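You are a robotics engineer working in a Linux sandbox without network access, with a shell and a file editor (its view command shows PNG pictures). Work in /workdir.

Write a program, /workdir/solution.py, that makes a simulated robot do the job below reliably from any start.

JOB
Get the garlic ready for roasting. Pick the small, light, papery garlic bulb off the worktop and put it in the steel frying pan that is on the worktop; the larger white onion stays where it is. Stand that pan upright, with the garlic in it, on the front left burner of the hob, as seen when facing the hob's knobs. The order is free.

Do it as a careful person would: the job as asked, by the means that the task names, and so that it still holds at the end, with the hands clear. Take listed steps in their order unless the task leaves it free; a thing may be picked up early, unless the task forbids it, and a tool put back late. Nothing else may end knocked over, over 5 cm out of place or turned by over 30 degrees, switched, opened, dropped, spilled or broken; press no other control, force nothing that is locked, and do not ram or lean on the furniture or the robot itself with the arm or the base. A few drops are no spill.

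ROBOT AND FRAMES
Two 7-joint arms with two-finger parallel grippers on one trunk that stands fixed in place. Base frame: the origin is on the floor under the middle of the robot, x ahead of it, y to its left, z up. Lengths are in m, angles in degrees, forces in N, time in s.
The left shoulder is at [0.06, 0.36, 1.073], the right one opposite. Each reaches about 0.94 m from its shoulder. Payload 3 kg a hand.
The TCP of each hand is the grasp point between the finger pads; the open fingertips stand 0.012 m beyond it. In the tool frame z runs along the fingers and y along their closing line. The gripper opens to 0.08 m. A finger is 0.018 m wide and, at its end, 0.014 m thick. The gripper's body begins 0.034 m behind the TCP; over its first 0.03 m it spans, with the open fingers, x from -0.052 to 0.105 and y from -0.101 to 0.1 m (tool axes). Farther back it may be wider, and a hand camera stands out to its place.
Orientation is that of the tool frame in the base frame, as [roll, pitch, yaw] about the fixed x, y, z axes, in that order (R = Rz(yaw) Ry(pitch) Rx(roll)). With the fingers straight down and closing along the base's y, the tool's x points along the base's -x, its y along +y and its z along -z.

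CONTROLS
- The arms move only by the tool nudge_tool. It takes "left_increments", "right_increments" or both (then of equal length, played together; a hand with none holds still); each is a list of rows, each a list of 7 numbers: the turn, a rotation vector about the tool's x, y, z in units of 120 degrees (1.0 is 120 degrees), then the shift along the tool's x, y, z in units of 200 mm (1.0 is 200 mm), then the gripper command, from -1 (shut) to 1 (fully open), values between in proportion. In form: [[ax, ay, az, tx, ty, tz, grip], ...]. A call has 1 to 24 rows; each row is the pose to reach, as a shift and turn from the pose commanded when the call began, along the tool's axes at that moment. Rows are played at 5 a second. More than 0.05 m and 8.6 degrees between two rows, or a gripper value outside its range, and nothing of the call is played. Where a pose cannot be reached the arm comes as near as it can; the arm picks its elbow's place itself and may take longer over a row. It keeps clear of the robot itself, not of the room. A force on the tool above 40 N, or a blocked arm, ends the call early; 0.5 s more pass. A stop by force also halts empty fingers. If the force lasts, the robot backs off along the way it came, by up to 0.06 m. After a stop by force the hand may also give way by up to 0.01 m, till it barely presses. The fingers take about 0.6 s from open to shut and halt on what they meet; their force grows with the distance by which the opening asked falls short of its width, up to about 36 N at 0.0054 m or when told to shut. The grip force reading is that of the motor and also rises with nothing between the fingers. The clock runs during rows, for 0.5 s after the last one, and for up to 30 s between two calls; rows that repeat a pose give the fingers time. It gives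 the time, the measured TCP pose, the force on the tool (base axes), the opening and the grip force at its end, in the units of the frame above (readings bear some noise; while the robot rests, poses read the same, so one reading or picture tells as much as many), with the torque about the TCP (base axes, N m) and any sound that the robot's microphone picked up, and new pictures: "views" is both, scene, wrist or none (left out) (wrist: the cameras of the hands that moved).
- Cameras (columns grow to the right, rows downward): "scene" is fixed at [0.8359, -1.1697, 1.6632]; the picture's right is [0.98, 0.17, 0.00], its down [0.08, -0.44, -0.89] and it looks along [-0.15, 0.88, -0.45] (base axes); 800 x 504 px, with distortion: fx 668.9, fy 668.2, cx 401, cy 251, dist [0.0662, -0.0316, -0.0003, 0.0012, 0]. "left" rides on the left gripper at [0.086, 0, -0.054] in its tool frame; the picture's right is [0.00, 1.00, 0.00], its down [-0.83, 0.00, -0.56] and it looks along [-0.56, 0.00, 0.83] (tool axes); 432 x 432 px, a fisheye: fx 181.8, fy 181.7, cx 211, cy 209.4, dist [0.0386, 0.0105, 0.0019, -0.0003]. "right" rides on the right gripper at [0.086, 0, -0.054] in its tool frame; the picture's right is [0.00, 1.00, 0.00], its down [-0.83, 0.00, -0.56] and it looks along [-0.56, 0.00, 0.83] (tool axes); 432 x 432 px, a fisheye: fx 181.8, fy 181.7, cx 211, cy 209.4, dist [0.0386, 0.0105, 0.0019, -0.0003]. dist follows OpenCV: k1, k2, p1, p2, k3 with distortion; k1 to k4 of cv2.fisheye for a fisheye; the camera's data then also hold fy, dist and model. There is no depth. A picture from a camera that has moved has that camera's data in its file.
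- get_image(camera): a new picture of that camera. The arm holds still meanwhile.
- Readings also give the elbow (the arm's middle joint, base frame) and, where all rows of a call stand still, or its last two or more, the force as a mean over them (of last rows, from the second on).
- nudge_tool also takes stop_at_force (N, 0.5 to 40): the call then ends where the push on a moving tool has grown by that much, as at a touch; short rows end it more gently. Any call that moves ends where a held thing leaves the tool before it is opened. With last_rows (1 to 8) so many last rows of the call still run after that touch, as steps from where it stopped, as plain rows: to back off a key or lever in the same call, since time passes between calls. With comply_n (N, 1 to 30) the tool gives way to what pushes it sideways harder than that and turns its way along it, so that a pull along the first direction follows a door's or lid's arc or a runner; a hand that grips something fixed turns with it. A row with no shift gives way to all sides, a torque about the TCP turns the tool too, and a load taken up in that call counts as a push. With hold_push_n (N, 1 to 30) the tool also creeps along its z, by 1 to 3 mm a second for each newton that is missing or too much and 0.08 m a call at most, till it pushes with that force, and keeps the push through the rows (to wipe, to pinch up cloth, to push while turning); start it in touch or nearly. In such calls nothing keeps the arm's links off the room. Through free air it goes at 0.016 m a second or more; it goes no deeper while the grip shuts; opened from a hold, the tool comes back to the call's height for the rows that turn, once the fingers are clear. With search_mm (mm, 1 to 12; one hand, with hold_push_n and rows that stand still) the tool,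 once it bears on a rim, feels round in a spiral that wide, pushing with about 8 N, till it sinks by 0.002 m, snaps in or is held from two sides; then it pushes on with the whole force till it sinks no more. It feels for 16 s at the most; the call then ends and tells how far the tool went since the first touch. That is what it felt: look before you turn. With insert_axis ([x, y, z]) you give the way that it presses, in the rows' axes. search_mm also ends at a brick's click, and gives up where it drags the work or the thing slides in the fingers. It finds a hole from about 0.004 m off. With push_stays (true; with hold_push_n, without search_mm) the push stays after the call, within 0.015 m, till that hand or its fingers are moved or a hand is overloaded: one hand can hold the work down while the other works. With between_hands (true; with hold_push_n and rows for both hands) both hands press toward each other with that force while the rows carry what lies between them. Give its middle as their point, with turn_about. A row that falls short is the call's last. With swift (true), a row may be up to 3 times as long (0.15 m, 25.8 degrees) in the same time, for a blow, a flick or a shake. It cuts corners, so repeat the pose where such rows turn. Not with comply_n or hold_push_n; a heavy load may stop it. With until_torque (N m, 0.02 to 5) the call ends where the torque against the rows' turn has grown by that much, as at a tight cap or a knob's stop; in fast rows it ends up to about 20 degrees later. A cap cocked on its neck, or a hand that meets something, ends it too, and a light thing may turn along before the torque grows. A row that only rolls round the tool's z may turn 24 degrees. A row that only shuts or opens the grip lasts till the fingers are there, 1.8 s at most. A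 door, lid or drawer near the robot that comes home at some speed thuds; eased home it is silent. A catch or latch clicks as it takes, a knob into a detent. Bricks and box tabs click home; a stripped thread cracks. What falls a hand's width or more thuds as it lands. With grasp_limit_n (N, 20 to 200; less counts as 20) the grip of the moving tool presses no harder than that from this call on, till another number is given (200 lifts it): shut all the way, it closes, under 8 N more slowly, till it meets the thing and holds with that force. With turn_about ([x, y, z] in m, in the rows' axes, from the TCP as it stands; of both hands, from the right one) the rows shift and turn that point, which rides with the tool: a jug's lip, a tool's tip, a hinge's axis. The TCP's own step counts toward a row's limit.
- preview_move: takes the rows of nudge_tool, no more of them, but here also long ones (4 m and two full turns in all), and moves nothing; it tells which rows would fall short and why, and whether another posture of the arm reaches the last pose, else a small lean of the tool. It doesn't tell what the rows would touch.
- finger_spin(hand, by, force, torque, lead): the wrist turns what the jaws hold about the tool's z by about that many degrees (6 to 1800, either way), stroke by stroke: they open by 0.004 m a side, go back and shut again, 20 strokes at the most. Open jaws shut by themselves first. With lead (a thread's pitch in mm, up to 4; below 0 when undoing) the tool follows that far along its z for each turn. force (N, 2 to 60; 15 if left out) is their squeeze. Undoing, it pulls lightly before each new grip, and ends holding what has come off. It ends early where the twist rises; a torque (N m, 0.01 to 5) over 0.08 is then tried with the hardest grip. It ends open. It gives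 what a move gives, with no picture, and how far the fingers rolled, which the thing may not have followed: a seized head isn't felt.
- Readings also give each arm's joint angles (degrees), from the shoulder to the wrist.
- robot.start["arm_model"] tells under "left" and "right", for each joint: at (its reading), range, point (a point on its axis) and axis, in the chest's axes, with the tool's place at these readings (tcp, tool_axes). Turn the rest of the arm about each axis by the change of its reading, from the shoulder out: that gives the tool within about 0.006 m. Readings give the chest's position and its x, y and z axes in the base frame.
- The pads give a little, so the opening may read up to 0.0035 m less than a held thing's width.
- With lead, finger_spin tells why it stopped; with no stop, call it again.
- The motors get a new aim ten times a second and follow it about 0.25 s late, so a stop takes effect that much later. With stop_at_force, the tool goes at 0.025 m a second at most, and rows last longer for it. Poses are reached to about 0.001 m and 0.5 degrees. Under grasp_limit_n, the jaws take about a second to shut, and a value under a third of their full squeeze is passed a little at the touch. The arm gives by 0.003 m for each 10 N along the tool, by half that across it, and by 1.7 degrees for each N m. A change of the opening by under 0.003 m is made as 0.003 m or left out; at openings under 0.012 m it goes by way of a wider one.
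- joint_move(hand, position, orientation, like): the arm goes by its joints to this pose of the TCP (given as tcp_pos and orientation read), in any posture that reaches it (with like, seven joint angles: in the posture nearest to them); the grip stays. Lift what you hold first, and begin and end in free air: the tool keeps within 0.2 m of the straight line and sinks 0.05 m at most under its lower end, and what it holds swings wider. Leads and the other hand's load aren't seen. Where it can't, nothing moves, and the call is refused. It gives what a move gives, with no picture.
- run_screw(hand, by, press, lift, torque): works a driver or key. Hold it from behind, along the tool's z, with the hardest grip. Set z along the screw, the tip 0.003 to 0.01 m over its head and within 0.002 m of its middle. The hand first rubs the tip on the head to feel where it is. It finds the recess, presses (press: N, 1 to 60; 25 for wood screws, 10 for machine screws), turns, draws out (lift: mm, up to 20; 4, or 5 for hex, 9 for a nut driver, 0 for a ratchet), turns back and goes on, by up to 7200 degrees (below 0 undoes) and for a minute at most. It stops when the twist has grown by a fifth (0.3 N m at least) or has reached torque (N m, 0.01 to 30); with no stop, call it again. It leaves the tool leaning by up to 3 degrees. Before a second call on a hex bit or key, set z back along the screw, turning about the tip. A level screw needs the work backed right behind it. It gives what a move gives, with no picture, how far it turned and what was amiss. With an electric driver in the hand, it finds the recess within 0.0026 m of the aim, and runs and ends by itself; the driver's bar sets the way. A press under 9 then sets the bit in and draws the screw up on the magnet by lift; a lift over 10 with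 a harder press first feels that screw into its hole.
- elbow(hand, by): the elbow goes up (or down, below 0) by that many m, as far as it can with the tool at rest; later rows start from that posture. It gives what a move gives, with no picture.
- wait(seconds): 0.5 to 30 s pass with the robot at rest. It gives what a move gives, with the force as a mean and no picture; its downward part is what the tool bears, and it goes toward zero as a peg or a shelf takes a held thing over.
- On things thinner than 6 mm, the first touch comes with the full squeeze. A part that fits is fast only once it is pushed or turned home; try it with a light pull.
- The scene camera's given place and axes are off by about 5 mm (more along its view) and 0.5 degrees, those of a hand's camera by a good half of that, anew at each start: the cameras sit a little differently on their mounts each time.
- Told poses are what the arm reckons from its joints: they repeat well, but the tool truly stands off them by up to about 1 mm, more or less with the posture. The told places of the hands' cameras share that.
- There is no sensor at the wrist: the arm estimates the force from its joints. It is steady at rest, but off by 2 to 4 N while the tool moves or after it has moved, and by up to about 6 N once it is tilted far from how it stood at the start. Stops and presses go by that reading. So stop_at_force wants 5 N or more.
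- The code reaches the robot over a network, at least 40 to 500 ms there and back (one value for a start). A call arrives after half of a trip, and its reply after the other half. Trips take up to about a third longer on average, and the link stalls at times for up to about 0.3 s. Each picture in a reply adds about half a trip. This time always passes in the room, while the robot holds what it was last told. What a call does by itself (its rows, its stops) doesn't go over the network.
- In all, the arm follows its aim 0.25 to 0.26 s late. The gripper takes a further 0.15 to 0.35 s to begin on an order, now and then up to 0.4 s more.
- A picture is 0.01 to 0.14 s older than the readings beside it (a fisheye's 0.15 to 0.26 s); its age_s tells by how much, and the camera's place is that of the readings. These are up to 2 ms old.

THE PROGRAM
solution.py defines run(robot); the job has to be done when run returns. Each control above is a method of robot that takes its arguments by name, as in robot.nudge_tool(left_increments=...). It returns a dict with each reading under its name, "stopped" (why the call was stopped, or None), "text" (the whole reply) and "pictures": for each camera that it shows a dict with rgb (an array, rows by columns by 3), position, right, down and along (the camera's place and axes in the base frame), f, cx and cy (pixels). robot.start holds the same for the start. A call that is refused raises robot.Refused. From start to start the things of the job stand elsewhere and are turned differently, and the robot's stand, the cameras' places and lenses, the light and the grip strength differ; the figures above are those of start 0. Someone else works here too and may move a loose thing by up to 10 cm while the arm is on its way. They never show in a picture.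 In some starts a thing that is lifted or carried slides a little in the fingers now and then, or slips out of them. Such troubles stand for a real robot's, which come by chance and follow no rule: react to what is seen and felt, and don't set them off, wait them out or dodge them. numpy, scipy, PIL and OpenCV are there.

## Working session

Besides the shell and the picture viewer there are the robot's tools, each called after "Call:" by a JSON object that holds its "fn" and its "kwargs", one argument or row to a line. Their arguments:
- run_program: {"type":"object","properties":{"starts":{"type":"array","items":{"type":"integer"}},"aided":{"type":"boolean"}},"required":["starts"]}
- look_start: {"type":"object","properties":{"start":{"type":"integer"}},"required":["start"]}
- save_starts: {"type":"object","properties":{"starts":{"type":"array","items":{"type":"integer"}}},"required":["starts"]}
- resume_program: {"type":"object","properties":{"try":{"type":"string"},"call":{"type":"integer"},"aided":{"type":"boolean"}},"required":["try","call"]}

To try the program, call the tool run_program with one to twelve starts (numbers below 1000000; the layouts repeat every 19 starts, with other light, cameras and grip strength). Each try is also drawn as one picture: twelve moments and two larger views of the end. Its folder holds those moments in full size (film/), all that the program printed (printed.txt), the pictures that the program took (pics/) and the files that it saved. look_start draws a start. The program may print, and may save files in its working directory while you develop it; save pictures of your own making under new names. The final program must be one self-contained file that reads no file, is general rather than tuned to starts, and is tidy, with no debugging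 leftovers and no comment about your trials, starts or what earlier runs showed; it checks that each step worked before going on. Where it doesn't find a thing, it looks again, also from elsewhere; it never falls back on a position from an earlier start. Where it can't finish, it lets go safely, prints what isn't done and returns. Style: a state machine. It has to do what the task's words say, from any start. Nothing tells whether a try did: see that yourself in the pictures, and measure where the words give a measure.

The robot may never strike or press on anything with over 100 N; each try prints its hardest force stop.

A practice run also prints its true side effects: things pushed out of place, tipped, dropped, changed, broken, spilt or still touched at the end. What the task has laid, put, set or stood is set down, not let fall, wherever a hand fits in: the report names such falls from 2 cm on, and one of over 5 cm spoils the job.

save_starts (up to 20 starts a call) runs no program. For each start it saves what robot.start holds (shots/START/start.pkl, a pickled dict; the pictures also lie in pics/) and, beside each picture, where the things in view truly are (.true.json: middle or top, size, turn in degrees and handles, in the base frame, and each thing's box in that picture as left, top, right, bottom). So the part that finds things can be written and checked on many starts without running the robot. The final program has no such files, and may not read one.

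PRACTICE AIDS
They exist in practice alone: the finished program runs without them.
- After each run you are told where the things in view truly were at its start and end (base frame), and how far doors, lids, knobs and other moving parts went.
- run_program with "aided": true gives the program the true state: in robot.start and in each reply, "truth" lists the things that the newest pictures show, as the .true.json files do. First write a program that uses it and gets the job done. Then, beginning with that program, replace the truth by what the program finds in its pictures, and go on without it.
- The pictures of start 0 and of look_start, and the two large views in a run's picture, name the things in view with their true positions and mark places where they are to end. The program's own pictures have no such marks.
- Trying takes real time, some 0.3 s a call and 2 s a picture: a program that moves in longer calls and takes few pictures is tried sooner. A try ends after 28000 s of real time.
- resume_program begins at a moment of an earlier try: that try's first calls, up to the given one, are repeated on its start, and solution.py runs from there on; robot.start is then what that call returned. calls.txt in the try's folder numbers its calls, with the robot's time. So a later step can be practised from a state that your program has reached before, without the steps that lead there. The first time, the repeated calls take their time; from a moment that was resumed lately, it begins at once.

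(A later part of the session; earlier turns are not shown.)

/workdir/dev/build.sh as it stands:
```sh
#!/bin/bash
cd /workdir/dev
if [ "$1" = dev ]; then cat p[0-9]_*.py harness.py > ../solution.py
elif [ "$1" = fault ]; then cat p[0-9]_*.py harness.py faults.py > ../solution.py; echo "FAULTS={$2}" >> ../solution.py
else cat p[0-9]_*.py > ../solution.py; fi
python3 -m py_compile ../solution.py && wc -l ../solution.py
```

Call:
{"fn": "run_program", "kwargs": {
  "starts": [1,8,11,15,12,3],
  "aided": true
}}

```text
start 1: the program ran to its end; ended at 188 s after 91 calls; force stops 0; side effects: none; picture: runs/015_start1/film.png
truly, at the start (base frame, m): garlic middle [0.772, 0.377, 0.959], turned -107.0 degrees; steel frying pan middle [0.709, 0.162, 0.996], turned 175.0 degrees; front left burner top [0.825, -0.31, 0.99], turned 180.0 degrees
truly, at the end (base frame, m): garlic middle [0.832, -0.31, 1.016], turned -129.0 degrees; steel frying pan middle [0.745, -0.308, 1.045], turned 179.0 degrees; front left burner top [0.825, -0.31, 0.99], turned 180.0 degrees; back left burner knob middle [0.68, -0.445, 0.96], turned to 0.0 degrees (shut 0.0, open 160.0); front left burner knob middle [0.68, -0.36, 0.96], turned to 0.0 degrees (shut 0.0, open 160.0); middle burner knob middle [0.68, -0.53, 0.96], turned to 0.0 degrees (shut 0.0, open 160.0); front right burner knob middle [0.68, -0.615, 0.96], turned to 0.0 degrees (shut 0.0, open 160.0)
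truly, parts that move: front left burner knob turns from 0 (shut) to 160 (open) degrees: 0 at the start, 0 to 0 on the way, 0 at the end; back left burner knob turns from 0 (shut) to 160 (open) degrees: 0 at the start, 0 to 0 on the way, 0 at the end; middle burner knob turns from 0 (shut) to 160 (open) degrees: 0 at the start, 0 to 0 on the way, 0 at the end; front right burner knob turns from 0 (shut) to 160 (open) degrees: 0 at the start, 0 to 0 on the way, 0 at the end; oven temperature knob turns from 0 (shut) to 210 (open) degrees: 0 at the start, 0 to 0 on the way, 0 at the end; back right burner knob turns from 0 (shut) to 160 (open) degrees: 0 at the start, 0 to 0 on the way, 0 at the end; oven timer knob turns from 0 (shut) to 240 (open) degrees: 0 at the start, 0 to 0 on the way, 0 at the end
FAULT drop ('garlic', 0.16) at 0.159
Setback in CARRY_GARLIC: injected: the held thing left the tool
Done: the pan stands on the front left burner with the garlic in it.

start 8: the program ran to its end; ended at 177 s after 89 calls; force stops 0; side effects: none; picture: runs/015_start8/film.png
truly, at the start (base frame, m): garlic middle [0.761, 0.255, 0.959], turned -166.0 degrees; steel frying pan middle [0.704, -0.065, 0.996], turned 180.0 degrees; front left burner top [0.825, -0.31, 0.99], turned 180.0 degrees; front left burner knob middle [0.68, -0.36, 0.96], turned to 0.0 degrees (shut 0.0, open 160.0); back left burner knob middle [0.68, -0.445, 0.96], turned to 0.0 degrees (shut 0.0, open 160.0)
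truly, at the end (base frame, m): garlic middle [0.809, -0.314, 1.016], turned -136.0 degrees; steel frying pan middle [0.74, -0.312, 1.045], turned -180.0 degrees; front left burner top [0.825, -0.31, 0.99], turned 180.0 degrees; back left burner knob middle [0.68, -0.445, 0.96], turned to 0.0 degrees (shut 0.0, open 160.0); front left burner knob middle [0.68, -0.36, 0.96], turned to 0.0 degrees (shut 0.0, open 160.0); middle burner knob middle [0.68, -0.53, 0.96], turned to 0.0 degrees (shut 0.0, open 160.0); front right burner knob middle [0.68, -0.615, 0.96], turned to 0.0 degrees (shut 0.0, open 160.0); onion middle [0.79, 0.385, 0.97], turned 180.0 degrees
truly, parts that move: front left burner knob turns from 0 (shut) to 160 (open) degrees: 0 at the start, 0 to 0 on the way, 0 at the end; back left burner knob turns from 0 (shut) to 160 (open) degrees: 0 at the start, 0 to 0 on the way, 0 at the end; middle burner knob turns from 0 (shut) to 160 (open) degrees: 0 at the start, 0 to 0 on the way, 0 at the end; front right burner knob turns from 0 (shut) to 160 (open) degrees: 0 at the start, 0 to 0 on the way, 0 at the end; oven temperature knob turns from 0 (shut) to 210 (open) degrees: 0 at the start, 0 to 0 on the way, 0 at the end; oven timer knob turns from 0 (shut) to 240 (open) degrees: 0 at the start, 0 to 0 on the way, 0 at the end; back right burner knob turns from 0 (shut) to 160 (open) degrees: 0 at the start, 0 to 0 on the way, 0 at the end; blender rotor turns from 0 (shut) to 360 (open) degrees: -0 at the start, -0 to -0 on the way, -0 at the end
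FAULT drop ('garlic', 0.135) at 0.132
Setback in CARRY_GARLIC: injected: the held thing left the tool
Done: the pan stands on the front left burner with the garlic in it.

start 11: the program ran to its end; ended at 154 s after 80 calls; force stops 0; side effects: none; picture: runs/015_start11/film.png
truly, at the start (base frame, m): garlic middle [0.744, 0.252, 0.959], turned 66.0 degrees; steel frying pan middle [0.704, -0.003, 0.996], turned 180.0 degrees; front left burner top [0.825, -0.26, 0.99], turned -180.0 degrees; front left burner knob middle [0.68, -0.31, 0.96], turned to 0.0 degrees (shut 0.0, open 160.0)
truly, at the end (base frame, m): garlic middle [0.93, 0.048, 0.961], turned 67.0 degrees; steel frying pan middle [0.747, -0.256, 1.045], turned 180.0 degrees; front left burner top [0.825, -0.26, 0.99], turned 180.0 degrees; back left burner knob middle [0.68, -0.395, 0.96], turned to 0.0 degrees (shut 0.0, open 160.0); middle burner knob middle [0.68, -0.48, 0.96], turned to 0.0 degrees (shut 0.0, open 160.0); front left burner knob middle [0.68, -0.31, 0.96], turned to 0.0 degrees (shut 0.0, open 160.0); front right burner knob middle [0.68, -0.565, 0.96], turned to 0.0 degrees (shut 0.0, open 160.0); back right burner knob middle [0.68, -0.65, 0.96], turned to 0.0 degrees (shut 0.0, open 160.0); onion middle [0.79, 0.447, 0.97], turned -180.0 degrees
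truly, parts that move: front left burner knob turns from 0 (shut) to 160 (open) degrees: 0 at the start, 0 to 0 on the way, 0 at the end; back left burner knob turns from 0 (shut) to 160 (open) degrees: 0 at the start, 0 to 0 on the way, 0 at the end; middle burner knob turns from 0 (shut) to 160 (open) degrees: 0 at the start, 0 to 0 on the way, 0 at the end; front right burner knob turns from 0 (shut) to 160 (open) degrees: 0 at the start, 0 to 0 on the way, 0 at the end; oven temperature knob turns from 0 (shut) to 210 (open) degrees: 0 at the start, 0 to 0 on the way, 0 at the end; oven timer knob turns from 0 (shut) to 240 (open) degrees: 0 at the start, 0 to 0 on the way, 0 at the end; back right burner knob turns from 0 (shut) to 160 (open) degrees: 0 at the start, 0 to 0 on the way, 0 at the end
FAULT drop ('garlic', 0.115) at 0.114
Setback in CARRY_GARLIC: injected: the held thing left the tool
Not done: the garlic is not seen in the pan.

start 15: the program ran to its end; ended at 151 s after 78 calls; force stops 0; side effects: none; picture: runs/015_start15/film.png
truly, at the start (base frame, m): garlic middle [0.753, 0.113, 0.959], turned 28.0 degrees; steel frying pan middle [0.704, -0.035, 0.996], turned 180.0 degrees; front left burner top [0.825, -0.31, 0.99], turned 180.0 degrees; front left burner knob middle [0.68, -0.36, 0.96], turned to 0.0 degrees (shut 0.0, open 160.0); back left burner knob middle [0.68, -0.445, 0.96], turned to 0.0 degrees (shut 0.0, open 160.0); middle burner knob middle [0.68, -0.53, 0.96], turned to 0.0 degrees (shut 0.0, open 160.0)
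truly, at the end (base frame, m): garlic middle [0.816, -0.295, 1.016], turned 18.0 degrees; steel frying pan middle [0.746, -0.306, 1.045], turned 180.0 degrees; front left burner top [0.825, -0.31, 0.99], turned 180.0 degrees; back left burner knob middle [0.68, -0.445, 0.96], turned to 0.0 degrees (shut 0.0, open 160.0); front left burner knob middle [0.68, -0.36, 0.96], turned to 0.0 degrees (shut 0.0, open 160.0); middle burner knob middle [0.68, -0.53, 0.96], turned to 0.0 degrees (shut 0.0, open 160.0); front right burner knob middle [0.68, -0.615, 0.96], turned to 0.0 degrees (shut 0.0, open 160.0); onion middle [0.79, 0.415, 0.97], turned 180.0 degrees
truly, parts that move: front left burner knob turns from 0 (shut) to 160 (open) degrees: 0 at the start, 0 to 0 on the way, 0 at the end; back left burner knob turns from 0 (shut) to 160 (open) degrees: 0 at the start, 0 to 0 on the way, 0 at the end; middle burner knob turns from 0 (shut) to 160 (open) degrees: 0 at the start, 0 to 0 on the way, 0 at the end; front right burner knob turns from 0 (shut) to 160 (open) degrees: 0 at the start, 0 to 0 on the way, 0 at the end; oven temperature knob turns from 0 (shut) to 210 (open) degrees: 0 at the start, 0 to 0 on the way, 0 at the end; back right burner knob turns from 0 (shut) to 160 (open) degrees: 0 at the start, 0 to 0 on the way, 0 at the end; oven timer knob turns from 0 (shut) to 240 (open) degrees: 0 at the start, 0 to 0 on the way, 0 at the end
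FAULT drop ('garlic', 0.145) at 0.14
Setback in CARRY_GARLIC: injected: the held thing left the tool
Done: the pan stands on the front left burner with the garlic in it.

start 12: the program ran to its end; ended at 108 s after 53 calls; force stops 0; side effects: none; picture: runs/015_start12/film.png
truly, at the start (base frame, m): garlic middle [0.739, 0.117, 0.959], turned 149.0 degrees; steel frying pan middle [0.704, -0.133, 0.996], turned 180.0 degrees; front left burner top [0.825, -0.36, 0.99], turned 180.0 degrees; front left burner knob middle [0.68, -0.41, 0.96], turned to 0.0 degrees (shut 0.0, open 160.0); back left burner knob middle [0.68, -0.495, 0.96], turned to 0.0 degrees (shut 0.0, open 160.0); middle burner knob middle [0.68, -0.58, 0.96], turned to 0.0 degrees (shut 0.0, open 160.0)
truly, at the end (base frame, m): garlic middle [0.81, -0.345, 1.016], turned 85.0 degrees; steel frying pan middle [0.747, -0.358, 1.045], turned -179.0 degrees; front left burner top [0.825, -0.36, 0.99], turned 180.0 degrees; front left burner knob middle [0.68, -0.41, 0.96], turned to 0.0 degrees (shut 0.0, open 160.0); back left burner knob middle [0.68, -0.495, 0.96], turned to 0.0 degrees (shut 0.0, open 160.0); middle burner knob middle [0.68, -0.58, 0.96], turned to 0.0 degrees (shut 0.0, open 160.0); front right burner knob middle [0.68, -0.665, 0.96], turned to 0.0 degrees (shut 0.0, open 160.0)
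truly, parts that move: front left burner knob turns from 0 (shut) to 160 (open) degrees: 0 at the start, 0 to 0 on the way, 0 at the end; back left burner knob turns from 0 (shut) to 160 (open) degrees: 0 at the start, 0 to 0 on the way, 0 at the end; middle burner knob turns from 0 (shut) to 160 (open) degrees: 0 at the start, 0 to 0 on the way, 0 at the end; oven temperature knob turns from 0 (shut) to 210 (open) degrees: 0 at the start, 0 to 0 on the way, 0 at the end; front right burner knob turns from 0 (shut) to 160 (open) degrees: 0 at the start, 0 to 0 on the way, 0 at the end; back right burner knob turns from 0 (shut) to 160 (open) degrees: 0 at the start, 0 to 0 on the way, 0 at the end
FAULT ('shift garlic', (0.05, 0.07))
Done: the pan stands on the front left burner with the garlic in it.

start 3: the program ran to its end; ended at 182 s after 86 calls; force stops 0; side effects: none; picture: runs/015_start3/film.png
truly, at the start (base frame, m): garlic middle [0.717, 0.313, 0.959], turned -126.0 degrees; steel frying pan middle [0.654, -0.02, 0.996], turned 180.0 degrees; front left burner top [0.775, -0.26, 0.99], turned 180.0 degrees; front left burner knob middle [0.63, -0.31, 0.96], turned to 0.0 degrees (shut 0.0, open 160.0); back left burner knob middle [0.63, -0.395, 0.96], turned to 0.0 degrees (shut 0.0, open 160.0); middle burner knob middle [0.63, -0.48, 0.96], turned to 0.0 degrees (shut 0.0, open 160.0); front right burner knob middle [0.63, -0.565, 0.96], turned to 0.0 degrees (shut 0.0, open 160.0); left hob grate middle [0.867, -0.263, 0.97], turned -90.0 degrees
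truly, at the end (base frame, m): garlic middle [0.774, -0.255, 1.016], turned -177.0 degrees; steel frying pan middle [0.699, -0.257, 1.045], turned -180.0 degrees; front left burner top [0.775, -0.26, 0.99], turned 180.0 degrees; back left burner knob middle [0.63, -0.395, 0.96], turned to 0.0 degrees (shut 0.0, open 160.0); middle burner knob middle [0.63, -0.48, 0.96], turned to 0.0 degrees (shut 0.0, open 160.0); front left burner knob middle [0.63, -0.31, 0.96], turned to 0.0 degrees (shut 0.0, open 160.0); front right burner knob middle [0.63, -0.565, 0.96], turned to 0.0 degrees (shut 0.0, open 160.0); onion middle [0.74, 0.43, 0.97], turned 180.0 degrees; back right burner knob middle [0.63, -0.65, 0.96], turned to 0.0 degrees (shut 0.0, open 160.0)
truly, parts that move: front left burner knob turns from 0 (shut) to 160 (open) degrees: 0 at the start, 0 to 0 on the way, 0 at the end; back left burner knob turns from 0 (shut) to 160 (open) degrees: 0 at the start, 0 to 0 on the way, 0 at the end; middle burner knob turns from 0 (shut) to 160 (open) degrees: 0 at the start, 0 to 0 on the way, 0 at the end; front right burner knob turns from 0 (shut) to 160 (open) degrees: 0 at the start, 0 to 0 on the way, 0 at the end; oven temperature knob turns from 0 (shut) to 210 (open) degrees: 0 at the start, 0 to 0 on the way, 0 at the end; back right burner knob turns from 0 (shut) to 160 (open) degrees: 0 at the start, 0 to 0 on the way, 0 at the end; blender rotor turns from 0 (shut) to 360 (open) degrees: -0 at the start, -0 to -0 on the way, -0 at the end
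FAULT ('shift pan last', (0.03, 0.05))
Setback in TAKE_PAN: the fingers have not got the pan's handle
Done: the pan stands on the front left burner with the garlic in it.
```

```bash
cd /workdir/dev; ./build.sh; wc -l ../solution.py; ls /workdir /workdir/dev
```

```text
1268 ../solution.py
1268 ../solution.py
/workdir:
__pycache__
dev
pics
runs
shots
solution.py
start0

/workdir/dev:
build.sh
data.py
exp1.py
exp2.py
exp3.py
exp4.py
exp5.py
faults.py
harness.py
lib0.py
p1_head.py
p2_view.py
p3_find.py
p4_scene.py
p5_arm.py
p6_plan.py
p7_job.py
seq.sh
sheet.py
show.sh
t_arm.py
t_ball.py
t_case.py
t_cls.py
t_held.py
t_held2.py
t_hob.py
t_plan.py
t_stress.py
t_tilt.py
t_vis.py
util.py
v1
```

```bash
cd /workdir; sed -n 1,420p solution.py
```

```text
"""Put the garlic in the frying pan and stand the pan on the front left burner.

A state machine (class Job) looks with the wrist cameras, picks the next step from what it
sees, does that step and looks again. Lengths are in m and angles in degrees. Poses are 4 x 4
matrices in the base frame.

The pan goes to the burner first. Where one arm cannot take the pan or the garlic all the way,
it sets it down on the worktop for the other.

The pan is too heavy for the finger pads to keep it level by friction. It is therefore taken
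by the root of its handle, with the camera over the bowl and the gripper's body just above the
handle, so that the handle braces itself against the body when the pan is lifted.
"""
from dataclasses import dataclass, replace
from enum import Enum, auto
from itertools import islice, product

import cv2
import numpy as np
from scipy import ndimage
from scipy.optimize import least_squares
from scipy.spatial.transform import Rotation, Slerp

# The kitchen: heights above the floor.
WORKTOP = 0.94
HOB_PLATE = WORKTOP + 0.01
KNOB_TOP = WORKTOP + 0.035
GRATE_TOP = WORKTOP + 0.05
SEARCH_AREA = (0.45, 1.20, -0.85, 0.80)  # x from, x to, y from, y to

# The hob. Its frame lies under the front left burner; x points to the back, y to the left.
KNOB_PITCH, KNOB_RADIUS = 0.085, 0.021
KNOBS = np.array([[-0.145, -0.05 - KNOB_PITCH * i, 0] for i in range(5)])
BURNER_RADIUS = 0.053
PLATE_OUTLINE = (-0.19, 0.31, -0.56, 0.115)
GRATE_OUTLINE = (-0.105, 0.29, -0.55, 0.11)
OPEN_WORKTOP = (-0.215, 0.18, -0.6, 1.0)  # from the front edge to the dish rack
BACK_STRIP = 0.135  # left of the hob, tall things stand behind this line

# The pan. Its frame lies in the middle of its underside; x points to the handle, z up.
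RIM_RADIUS, RIM_HEIGHT = 0.099, 0.042
BASE_RADIUS, FLOOR_HEIGHT = 0.062, 0.007
HANDLE_LINE = np.array([[0.095, 0.037], [0.12, 0.053], [0.14, 0.067], [0.16, 0.079],
                        [0.18, 0.090], [0.20, 0.097], [0.22, 0.101], [0.25, 0.104]])
HANDLE_RADIUS = 0.0075
HANDLE_OUTLINE = (0.10, 0.26, -0.012, 0.012)
CLOSE_WINDOWS = (0.02, 0.01, 0.006)  # how far from its guess the rim is sought, round by round

# The vegetables: radius, height of the middle above what they lie on, and tint.
GARLIC_RADIUS, GARLIC_MIDDLE, GARLIC_PINKNESS = 0.0225, 0.019, 0.018
ONION_RADIUS, ONION_MIDDLE, ONION_PINKNESS = 0.034, 0.030, -0.06

# The arms. The wrist lies behind the TCP and beside the tool's axis.
SHOULDER = np.array([0.06, 0.36, 0])  # the left one, from the chest
WRIST_BACK, WRIST_ASIDE = 0.207, 0.088
MOST_STRETCH, MOST_TWIST = 0.712, 160
WIDE_OPEN = 0.08
FINGERS_DOWN = np.diag([-1.0, 1.0, -1.0])

# Taking the garlic: the TCP above its middle, the hover, the jaws, the room to pass.
GARLIC_GRIP, GARLIC_HOVER, GARLIC_RELEASE, GARLIC_HEADROOM = 0.003, 0.12, 0.064, 0.015
GARLIC_WIDTHS, GARLIC_SQUEEZE = (0.03, 0.055), 20

# Taking the pan: where on the handle, the handle's slope and the fingers' lean there.
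GRIP_RADIUS, HANDLE_SLOPE, GRIP_LEAN = 0.122, 34, 6
PAN_HOVER, HANDLE_RELEASE, PAN_HEADROOM = 0.10, 0.04, 0.025
HANDLE_WIDTHS, FULL_SQUEEZE = (0.010, 0.020), 200

# Pulling the pan: where the shut fingers stand inside its wall.
HOOK_RADIUS, HOOK_HEIGHT = 0.052, 0.03

# Where the left and the right TCP stand to look the worktop over, and where one waits.
VIEWPOINTS = [((0.62, 0.22, 1.22), (0.62, -0.22, 1.22)),
              ((0.64, 0.44, 1.20), (0.68, -0.02, 1.20)),
              ((0.68, 0.04, 1.20), (0.74, -0.38, 1.20)),
              ((0.52, 0.30, 1.30), (0.52, -0.12, 1.30))]
WAITING_PLACE = np.array([0.45, 0.42, 1.25])  # of the left one

# Paces, in m and degrees a row.
BRISK, GENTLE, CREEPING = (0.04, 8), (0.02, 4), (0.002, 1)

X, Y, Z = np.eye(3)


# ---------------------------------------------------------------------------- geometry

def unit(v):
    return v / np.linalg.norm(v, axis=-1, keepdims=True)


def heading(degrees):
    """Level unit vectors at these angles from the x axis."""
    a = np.radians(degrees)
    return np.stack([np.cos(a), np.sin(a), np.zeros_like(a)], -1)


def bearing(v):
    return np.degrees(np.arctan2(v[..., 1], v[..., 0]))


def wrap(degrees):
    return (degrees + 180) % 360 - 180


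def turn(axis, degrees):
    return Rotation.from_rotvec(np.multiply.outer(degrees, axis), degrees=True).as_matrix()


def pose(position=(0, 0, 0), rotation=np.eye(3)):
    position = np.asarray(position, float)
    out = np.zeros(np.broadcast_shapes(position.shape[:-1], rotation.shape[:-2]) + (4, 4))
    out[..., :3, :3], out[..., :3, 3], out[..., 3, 3] = rotation, position, 1
    return out


def origin(frame):
    return frame[..., :3, 3]


def axis_of(frame, index):
    return frame[..., :3, index]


def transform(frame, points):
    """Points (n x 3) given in one frame or a stack of frames, in the base frame."""
    return points @ np.swapaxes(frame[..., :3, :3], -1, -2) + frame[..., None, :3, 3]


def coordinates(frame, points):
    """The x, y and z of base-frame points in another frame."""
    return np.moveaxis((points - origin(frame)) @ frame[:3, :3], -1, 0)


def shifted(frame, by):
    return pose(origin(frame) + by, frame[..., :3, :3])


def tilt_of(frame):
    return np.degrees(np.arccos(np.clip(frame[..., 2, 2], -1, 1)))


def is_level(frame):
    return tilt_of(frame) < 5


def level_distance(a, b):
    return np.linalg.norm((np.asarray(a) - b)[..., :2], axis=-1)


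def plane_grid(area, step, height):
    x, y = np.meshgrid(np.arange(area[0], area[1], step), np.arange(area[2], area[3], step),
                       indexing="ij")
    return np.stack([x, y, np.full_like(x, height)], -1)


def ring(radius, height, count):
    return radius * heading(np.arange(count) * 360 / count) + height * Z


def handle_points(radii):
    """The handle's middle line in the pan's frame, at these distances from the pan's axis."""
    radii = np.asarray(radii, float)
    return np.stack([radii, 0 * radii, np.interp(radii, *HANDLE_LINE.T)], -1)


def within(frame, outline, points, margin=0.0):
    """Which points lie over a rectangle that is given in a level frame."""
    x, y, _ = coordinates(frame, points)
    return ((x > outline[0] - margin) & (x < outline[1] + margin)
            & (y > outline[2] - margin) & (y < outline[3] + margin))


# ------------------------------------------------------------------------------ vision

class View:
    """A fisheye picture from a hand. What the gripper hides, or the lens misses, is NaN."""

    def __init__(self, picture, tool, opening):
        self.eye = np.array(picture["position"], float)
        self.axes = np.array([picture["right"], picture["down"], picture["along"]], float)
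        self.focal = np.array([picture["f"], picture.get("fy", picture["f"])], float)
        self.centre = np.array([picture["cx"], picture["cy"]], float)
        self.dist = np.asarray(picture["dist"], float)

        rgb = cv2.GaussianBlur(np.asarray(picture["rgb"], np.float32), (0, 0), 0.8)
        lit, body, fingers = self._masks(rgb, tool, opening)
        white = np.median(rgb[lit & body], axis=0)  # the gripper's body is white
        red, green, blue = np.moveaxis(np.log(rgb / white + 0.03), -1, 0)
        hidden = np.where(lit & ~body & ~fingers, 0, np.nan).astype(np.float32)
        self.light = (red + green + blue) / 3 + hidden
        self.yellow = (red + green) / 2 - blue + hidden
        self.pink = (red + blue) / 2 - green + hidden
        # The pan is a warmer grey than the worktop, but far less coloured than floor or wood.
        self.brown = np.clip(self.yellow - 4 * np.maximum(abs(self.pink + 0.03) - 0.09, 0), 0, 0.25)
        self.steel = self.brown + 0.2 * np.minimum(self.light, -0.6)

    def _masks(self, rgb, tool, opening):
        rows, columns = np.indices(rgb.shape[:2])
        pixels = np.stack([columns, rows], -1)
        lens = ndimage.binary_fill_holes(rgb.max(axis=2) > 12)
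        reach = np.percentile(np.linalg.norm(pixels[lens] - self.centre, axis=1), 99)
        lit = np.linalg.norm(pixels - self.centre, axis=2) < reach - 6
        rays = self.rays(pixels) @ tool[:3, :3]
        body = rays[..., 2] < -0.31 * rays[..., 0]
        fingers = np.zeros(rgb.shape[:2], np.uint8)
        for side in (-1, 1):
            for sections in (((0.013, 0.0, 0.016), (-0.008, 0.0, 0.018)),
                             ((-0.008, 0.0, 0.018), (-0.038, 0.004, 0.03))):
                corners = np.array([[x, side * (opening / 2 + y), z] for z, *ys in sections
                                    for y in ys for x in (-0.011, 0.011)])
                outline = cv2.convexHull(self.project(transform(tool, corners)).astype(np.int32))
                cv2.fillConvexPoly(fingers, outline, 1)
        return lit, body, cv2.dilate(fingers, np.ones((11, 11))) > 0

    def _distort(self, angle):
        return angle * (1 + angle ** 2 * np.polyval(self.dist[::-1], angle ** 2))

    def project(self, points):
        local = (points - self.eye) @ self.axes.T
        off = np.linalg.norm(local[..., :2], axis=-1, keepdims=True) + 1e-9
        radius = self._distort(np.minimum(np.arctan2(off, local[..., 2:]), 1.6))
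        return local[..., :2] / off * radius * self.focal + self.centre

    def rays(self, pixels):
        flat = (pixels - self.centre) / self.focal
        radius = np.linalg.norm(flat, axis=-1, keepdims=True) + 1e-9
        angles = np.linspace(0, 1.6, 400)
        angle = np.interp(radius, self._distort(angles), angles)
        return np.concatenate([flat / radius * np.sin(angle), np.cos(angle)], -1) @ self.axes

    def sample(self, layer, points):
        pixels = self.project(points)
        return ndimage.map_coordinates(layer, [pixels[..., 1], pixels[..., 0]], order=1,
                                       cval=np.nan)


def circle_votes(top, step, inner, outer, full):
    """For each cell of a top view: how much of a circle round it falls off outward (-1 to 1)."""
    pad = int(outer / step) + 2
    padded = np.pad(top, pad, constant_values=np.nan)

    def moved(offset):
        i, j = pad + np.round(offset[:2] / step).astype(int)
        return padded[i:i + top.shape[0], j:j + top.shape[1]]

    spokes = ring(1, 0, 32)
    return sum(np.nan_to_num(np.clip((moved(inner * s) - moved(outer * s)) / full, -1, 1))
               for s in spokes) / len(spokes)


def peaks(score, spacing, least, most):
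    """Indices of the highest local maxima."""
    found = np.argwhere((score >= least) & (score == ndimage.maximum_filter(score, spacing)))
    return [tuple(i) for i in found[np.argsort(-score[tuple(found.T)])[:most]]]


def outward_edges(view, layer, points, outward, window, least_fall):
    """Rays to where a layer falls most steeply near each point, and how many points were seen."""
    offsets = np.linspace(-window, window, 31)
    probes = points[:, None] + offsets[:, None] * outward[:, None]
    values = view.sample(layer, probes)
    seen = np.isfinite(values).all(axis=1)
    values, probes = values[seen], probes[seen]
    fall = ndimage.gaussian_filter1d(-values, 1.0, axis=1, order=1, mode="nearest")
    best = np.argmax(fall * (1 - 0.4 * (offsets / window) ** 2), axis=1)
    rows = np.arange(len(best))
    drop = values[rows, np.maximum(best - 7, 0)] - values[rows, np.minimum(best + 7, 30)]
    return unit(probes[rows, best] - view.eye)[drop > least_fall], int(seen.sum())


def counter_yaw(views):
    """The direction square to the long edges of the counter and the hob."""
    grid = plane_grid(SEARCH_AREA, 0.004, WORKTOP)[:, ::6]

    def sharpness(yaw):
        tops = [v.sample(v.light, grid @ turn(Z, yaw).T) for v in views]
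        return np.sum(np.nansum(np.diff(tops, axis=1), axis=2) ** 2)

    return max(np.arange(-15, 15.1, 0.5), key=sharpness)


def find_hob(views):
    """The hob's frame, from its row of knobs and the ring of the front left burner."""
    step, facing = 0.004, turn(Z, counter_yaw(views))
    grid = plane_grid(SEARCH_AREA, step, HOB_PLATE + 0.008) @ facing.T
    gaps = (KNOBS[1:] + KNOBS[:-1]) / 2
    beyond_the_row = KNOBS[[0, -1]] + KNOB_PITCH * np.array([Y, -Y])

    def row_score(view):
        top = view.sample(view.light, grid)
        votes = circle_votes(top, step, KNOB_RADIUS - 0.009, KNOB_RADIUS + 0.009, 0.4)
        votes = ndimage.gaussian_filter(votes, 1.5)
        on, between, beyond = ([ndimage.shift(votes, -p[:2] / step, order=1) for p in places]
                               for places in (KNOBS, gaps, beyond_the_row))
        return (np.mean(on, axis=0) - np.mean(np.maximum(between, 0), axis=0)
                - 0.5 * np.max(beyond, axis=0).clip(0))

    rows = np.max([row_score(v) for v in views], axis=0)
    best, best_score = None, 0.95
    for index in peaks(rows, 9, 0.25, 8):
        burner, clearness = find_burner(views, grid[index])
        score = rows[index] + min(clearness, 0.6)
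        if score > best_score:
            best, best_score = pose([*burner[:2], 0], facing), score
    return best


def find_burner(views, guess):
    """The middle of a burner near a guess, and how clear it is (0 to 1). The burner's cap hides
    the far half of its bright ring."""
    view = min(views, key=lambda v: np.linalg.norm(v.eye - guess))
    spokes = heading(bearing(view.eye - guess) + np.linspace(-95, 95, 40))
    middles = plane_grid((-0.02, 0.0201) * 2, 0.002, HOB_PLATE + 0.002).reshape(-1, 3)
    middles[:, :2] += guess[:2]
    inner, outer = (view.sample(view.light, middles[:, None] + (BURNER_RADIUS + d) * spokes)
                    for d in (-0.004, 0.004))
    score = np.nan_to_num(np.clip((inner - outer) / 0.3, -1, 1)).mean(axis=1)
    return middles[score.argmax()], score.max()


def fit_rim(views, place, priors, windows):
    """Fit the rim to its edges. place(values) gives the pan's pose; the values start at 0 and
    are expected within their priors. Returns the pose and the share of the rim that fits."""
    spokes = ring(1, 0, 90)
    values, priors = np.zeros(len(priors)), np.asarray(priors, float)

    def misfit(trial):
        pan = place(trial * priors)
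        up, middle = axis_of(pan, 2), origin(pan) + RIM_HEIGHT * axis_of(pan, 2)
        hits = eyes + rays * (((middle - eyes) @ up) / (rays @ up))[:, None]
        return np.linalg.norm(hits - middle, axis=1) - RIM_RADIUS

    def residuals(trial):
        off = misfit(trial) / tolerance
        return np.concatenate([0.4 * off / (1 + off ** 2) ** 0.375, trial])

    for window in windows:
        pan, tolerance = place(values * priors), window / 4
        rim = transform(pan, RIM_RADIUS * spokes + RIM_HEIGHT * Z)
        edges = [outward_edges(v, v.steel, rim, spokes @ pan[:3, :3].T, window, 0.05)
                 for v in views]
        rays = np.concatenate([found for found, _ in edges])
        eyes = np.concatenate([np.tile(v.eye, (len(e[0]), 1)) for v, e in zip(views, edges)])
        if len(rays) < 15:
            return pan, 0.0
        values = least_squares(residuals, values).x
    seen = max(sum(count for _, count in edges), 25)
    return place(values * priors), np.sum(abs(misfit(values)) < 0.6 * windows[-1]) / seen


def slide_rim(views, pan, windows):
    """Fit the rim by moving the pan on the level. A little play in height takes up the error of
    a near camera's place."""
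    fitted, share = fit_rim(views, lambda v: shifted(pan, v), [0.05, 0.05, 0.003], windows)
    return shifted(fitted, (pan[2, 3] - fitted[2, 3]) * Z), share


def free_rim(views, pan, windows):
    """Fit the rim by moving and tilting the pan."""
    def place(v):
        return pose(origin(pan) + v[:3], turn(X, v[3]) @ turn(Y, v[4]) @ pan[:3, :3])
    return fit_rim(views, place, [0.05, 0.05, 0.03, 15, 15], windows)


def aim_handle(views, pan, span):
    """Turn the pan about its axis, by up to span, so that its handle lies on the bright streak
    that is seen. Returns the pose and how clear the streak is (0 to 1)."""
    angles = np.arange(-span, span + 0.1, 0.5)
    trials = pan @ pose(rotation=turn(Z, angles))
    line = transform(trials, handle_points(np.linspace(0.108, 0.24, 23)))
    along = unit(np.gradient(line, axis=1))
    scores = []
    for view in views:
        across = unit(np.cross(along, line - view.eye))
        layer = view.light - 0.4 * np.maximum(view.yellow - 0.3, 0)
        left, *middle, right = (view.sample(layer, line + d * across)
                                for d in (-0.011, -0.0035, 0, 0.0035, 0.011))
        streak = np.clip((np.mean(middle, axis=0) - np.maximum(left, right)) / 0.5, -0.2, 1)
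        scores.append(np.nansum(streak, axis=1) / np.maximum(np.isfinite(streak).sum(axis=1), 10))
    score = ndimage.gaussian_filter1d(np.mean(scores, axis=0), 2, mode="nearest")
    return trials[score.argmax()], score.max()


def find_pan(views):
    """The pan's pose: level on the worktop or the grate, or tilted if it lies on something."""
    step, fits = 0.004, []
    for height in (WORKTOP, (WORKTOP + GRATE_TOP) / 2, GRATE_TOP):
        grid = plane_grid(SEARCH_AREA, step, height + RIM_HEIGHT)
        votes = np.mean([circle_votes(v.sample(v.brown, grid), step, RIM_RADIUS - 0.014,
                                      RIM_RADIUS + 0.014, 0.1) for v in views], axis=0)
        for index in peaks(ndimage.gaussian_filter(votes, 1.5), 25, 0.2, 2):
            fits.append(free_rim(views, pose(grid[index] - RIM_HEIGHT * Z),
                                 (0.03, 0.02, 0.012, 0.008)))
    pan, share = max(fits, key=lambda fit: fit[1], default=(None, 0))
    if share < 0.55:
        return None
    for height in (WORKTOP, GRATE_TOP):
        if is_level(pan) and abs(pan[2, 3] - height) < 0.014:
            pan, _ = slide_rim(views, pose([*origin(pan)[:2], height]), (0.014, 0.01))
    pan, clearness = aim_handle(views, pan, 180)
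    return pan if clearness > 0.15 else None


def refind_bowl(view, pan):
    """The pan's pose from its rim in a close view; None unless it is about where it was."""
    pan, share = (slide_rim if is_level(pan) else free_rim)([view], pan, CLOSE_WINDOWS)
    return pan if share > 0.6 else None


def refind_pan(view, pan):
    """The same, from its rim and its handle."""
    pan = refind_bowl(view, pan)
    if pan is None:
        return None
    pan, clearness = aim_handle([view], pan, 10)
    return pan if clearness > 0.15 else None


def sight_error(view, pan):
    """By how much a very close view misplaces a pan of known pose; None if it is not there."""
```

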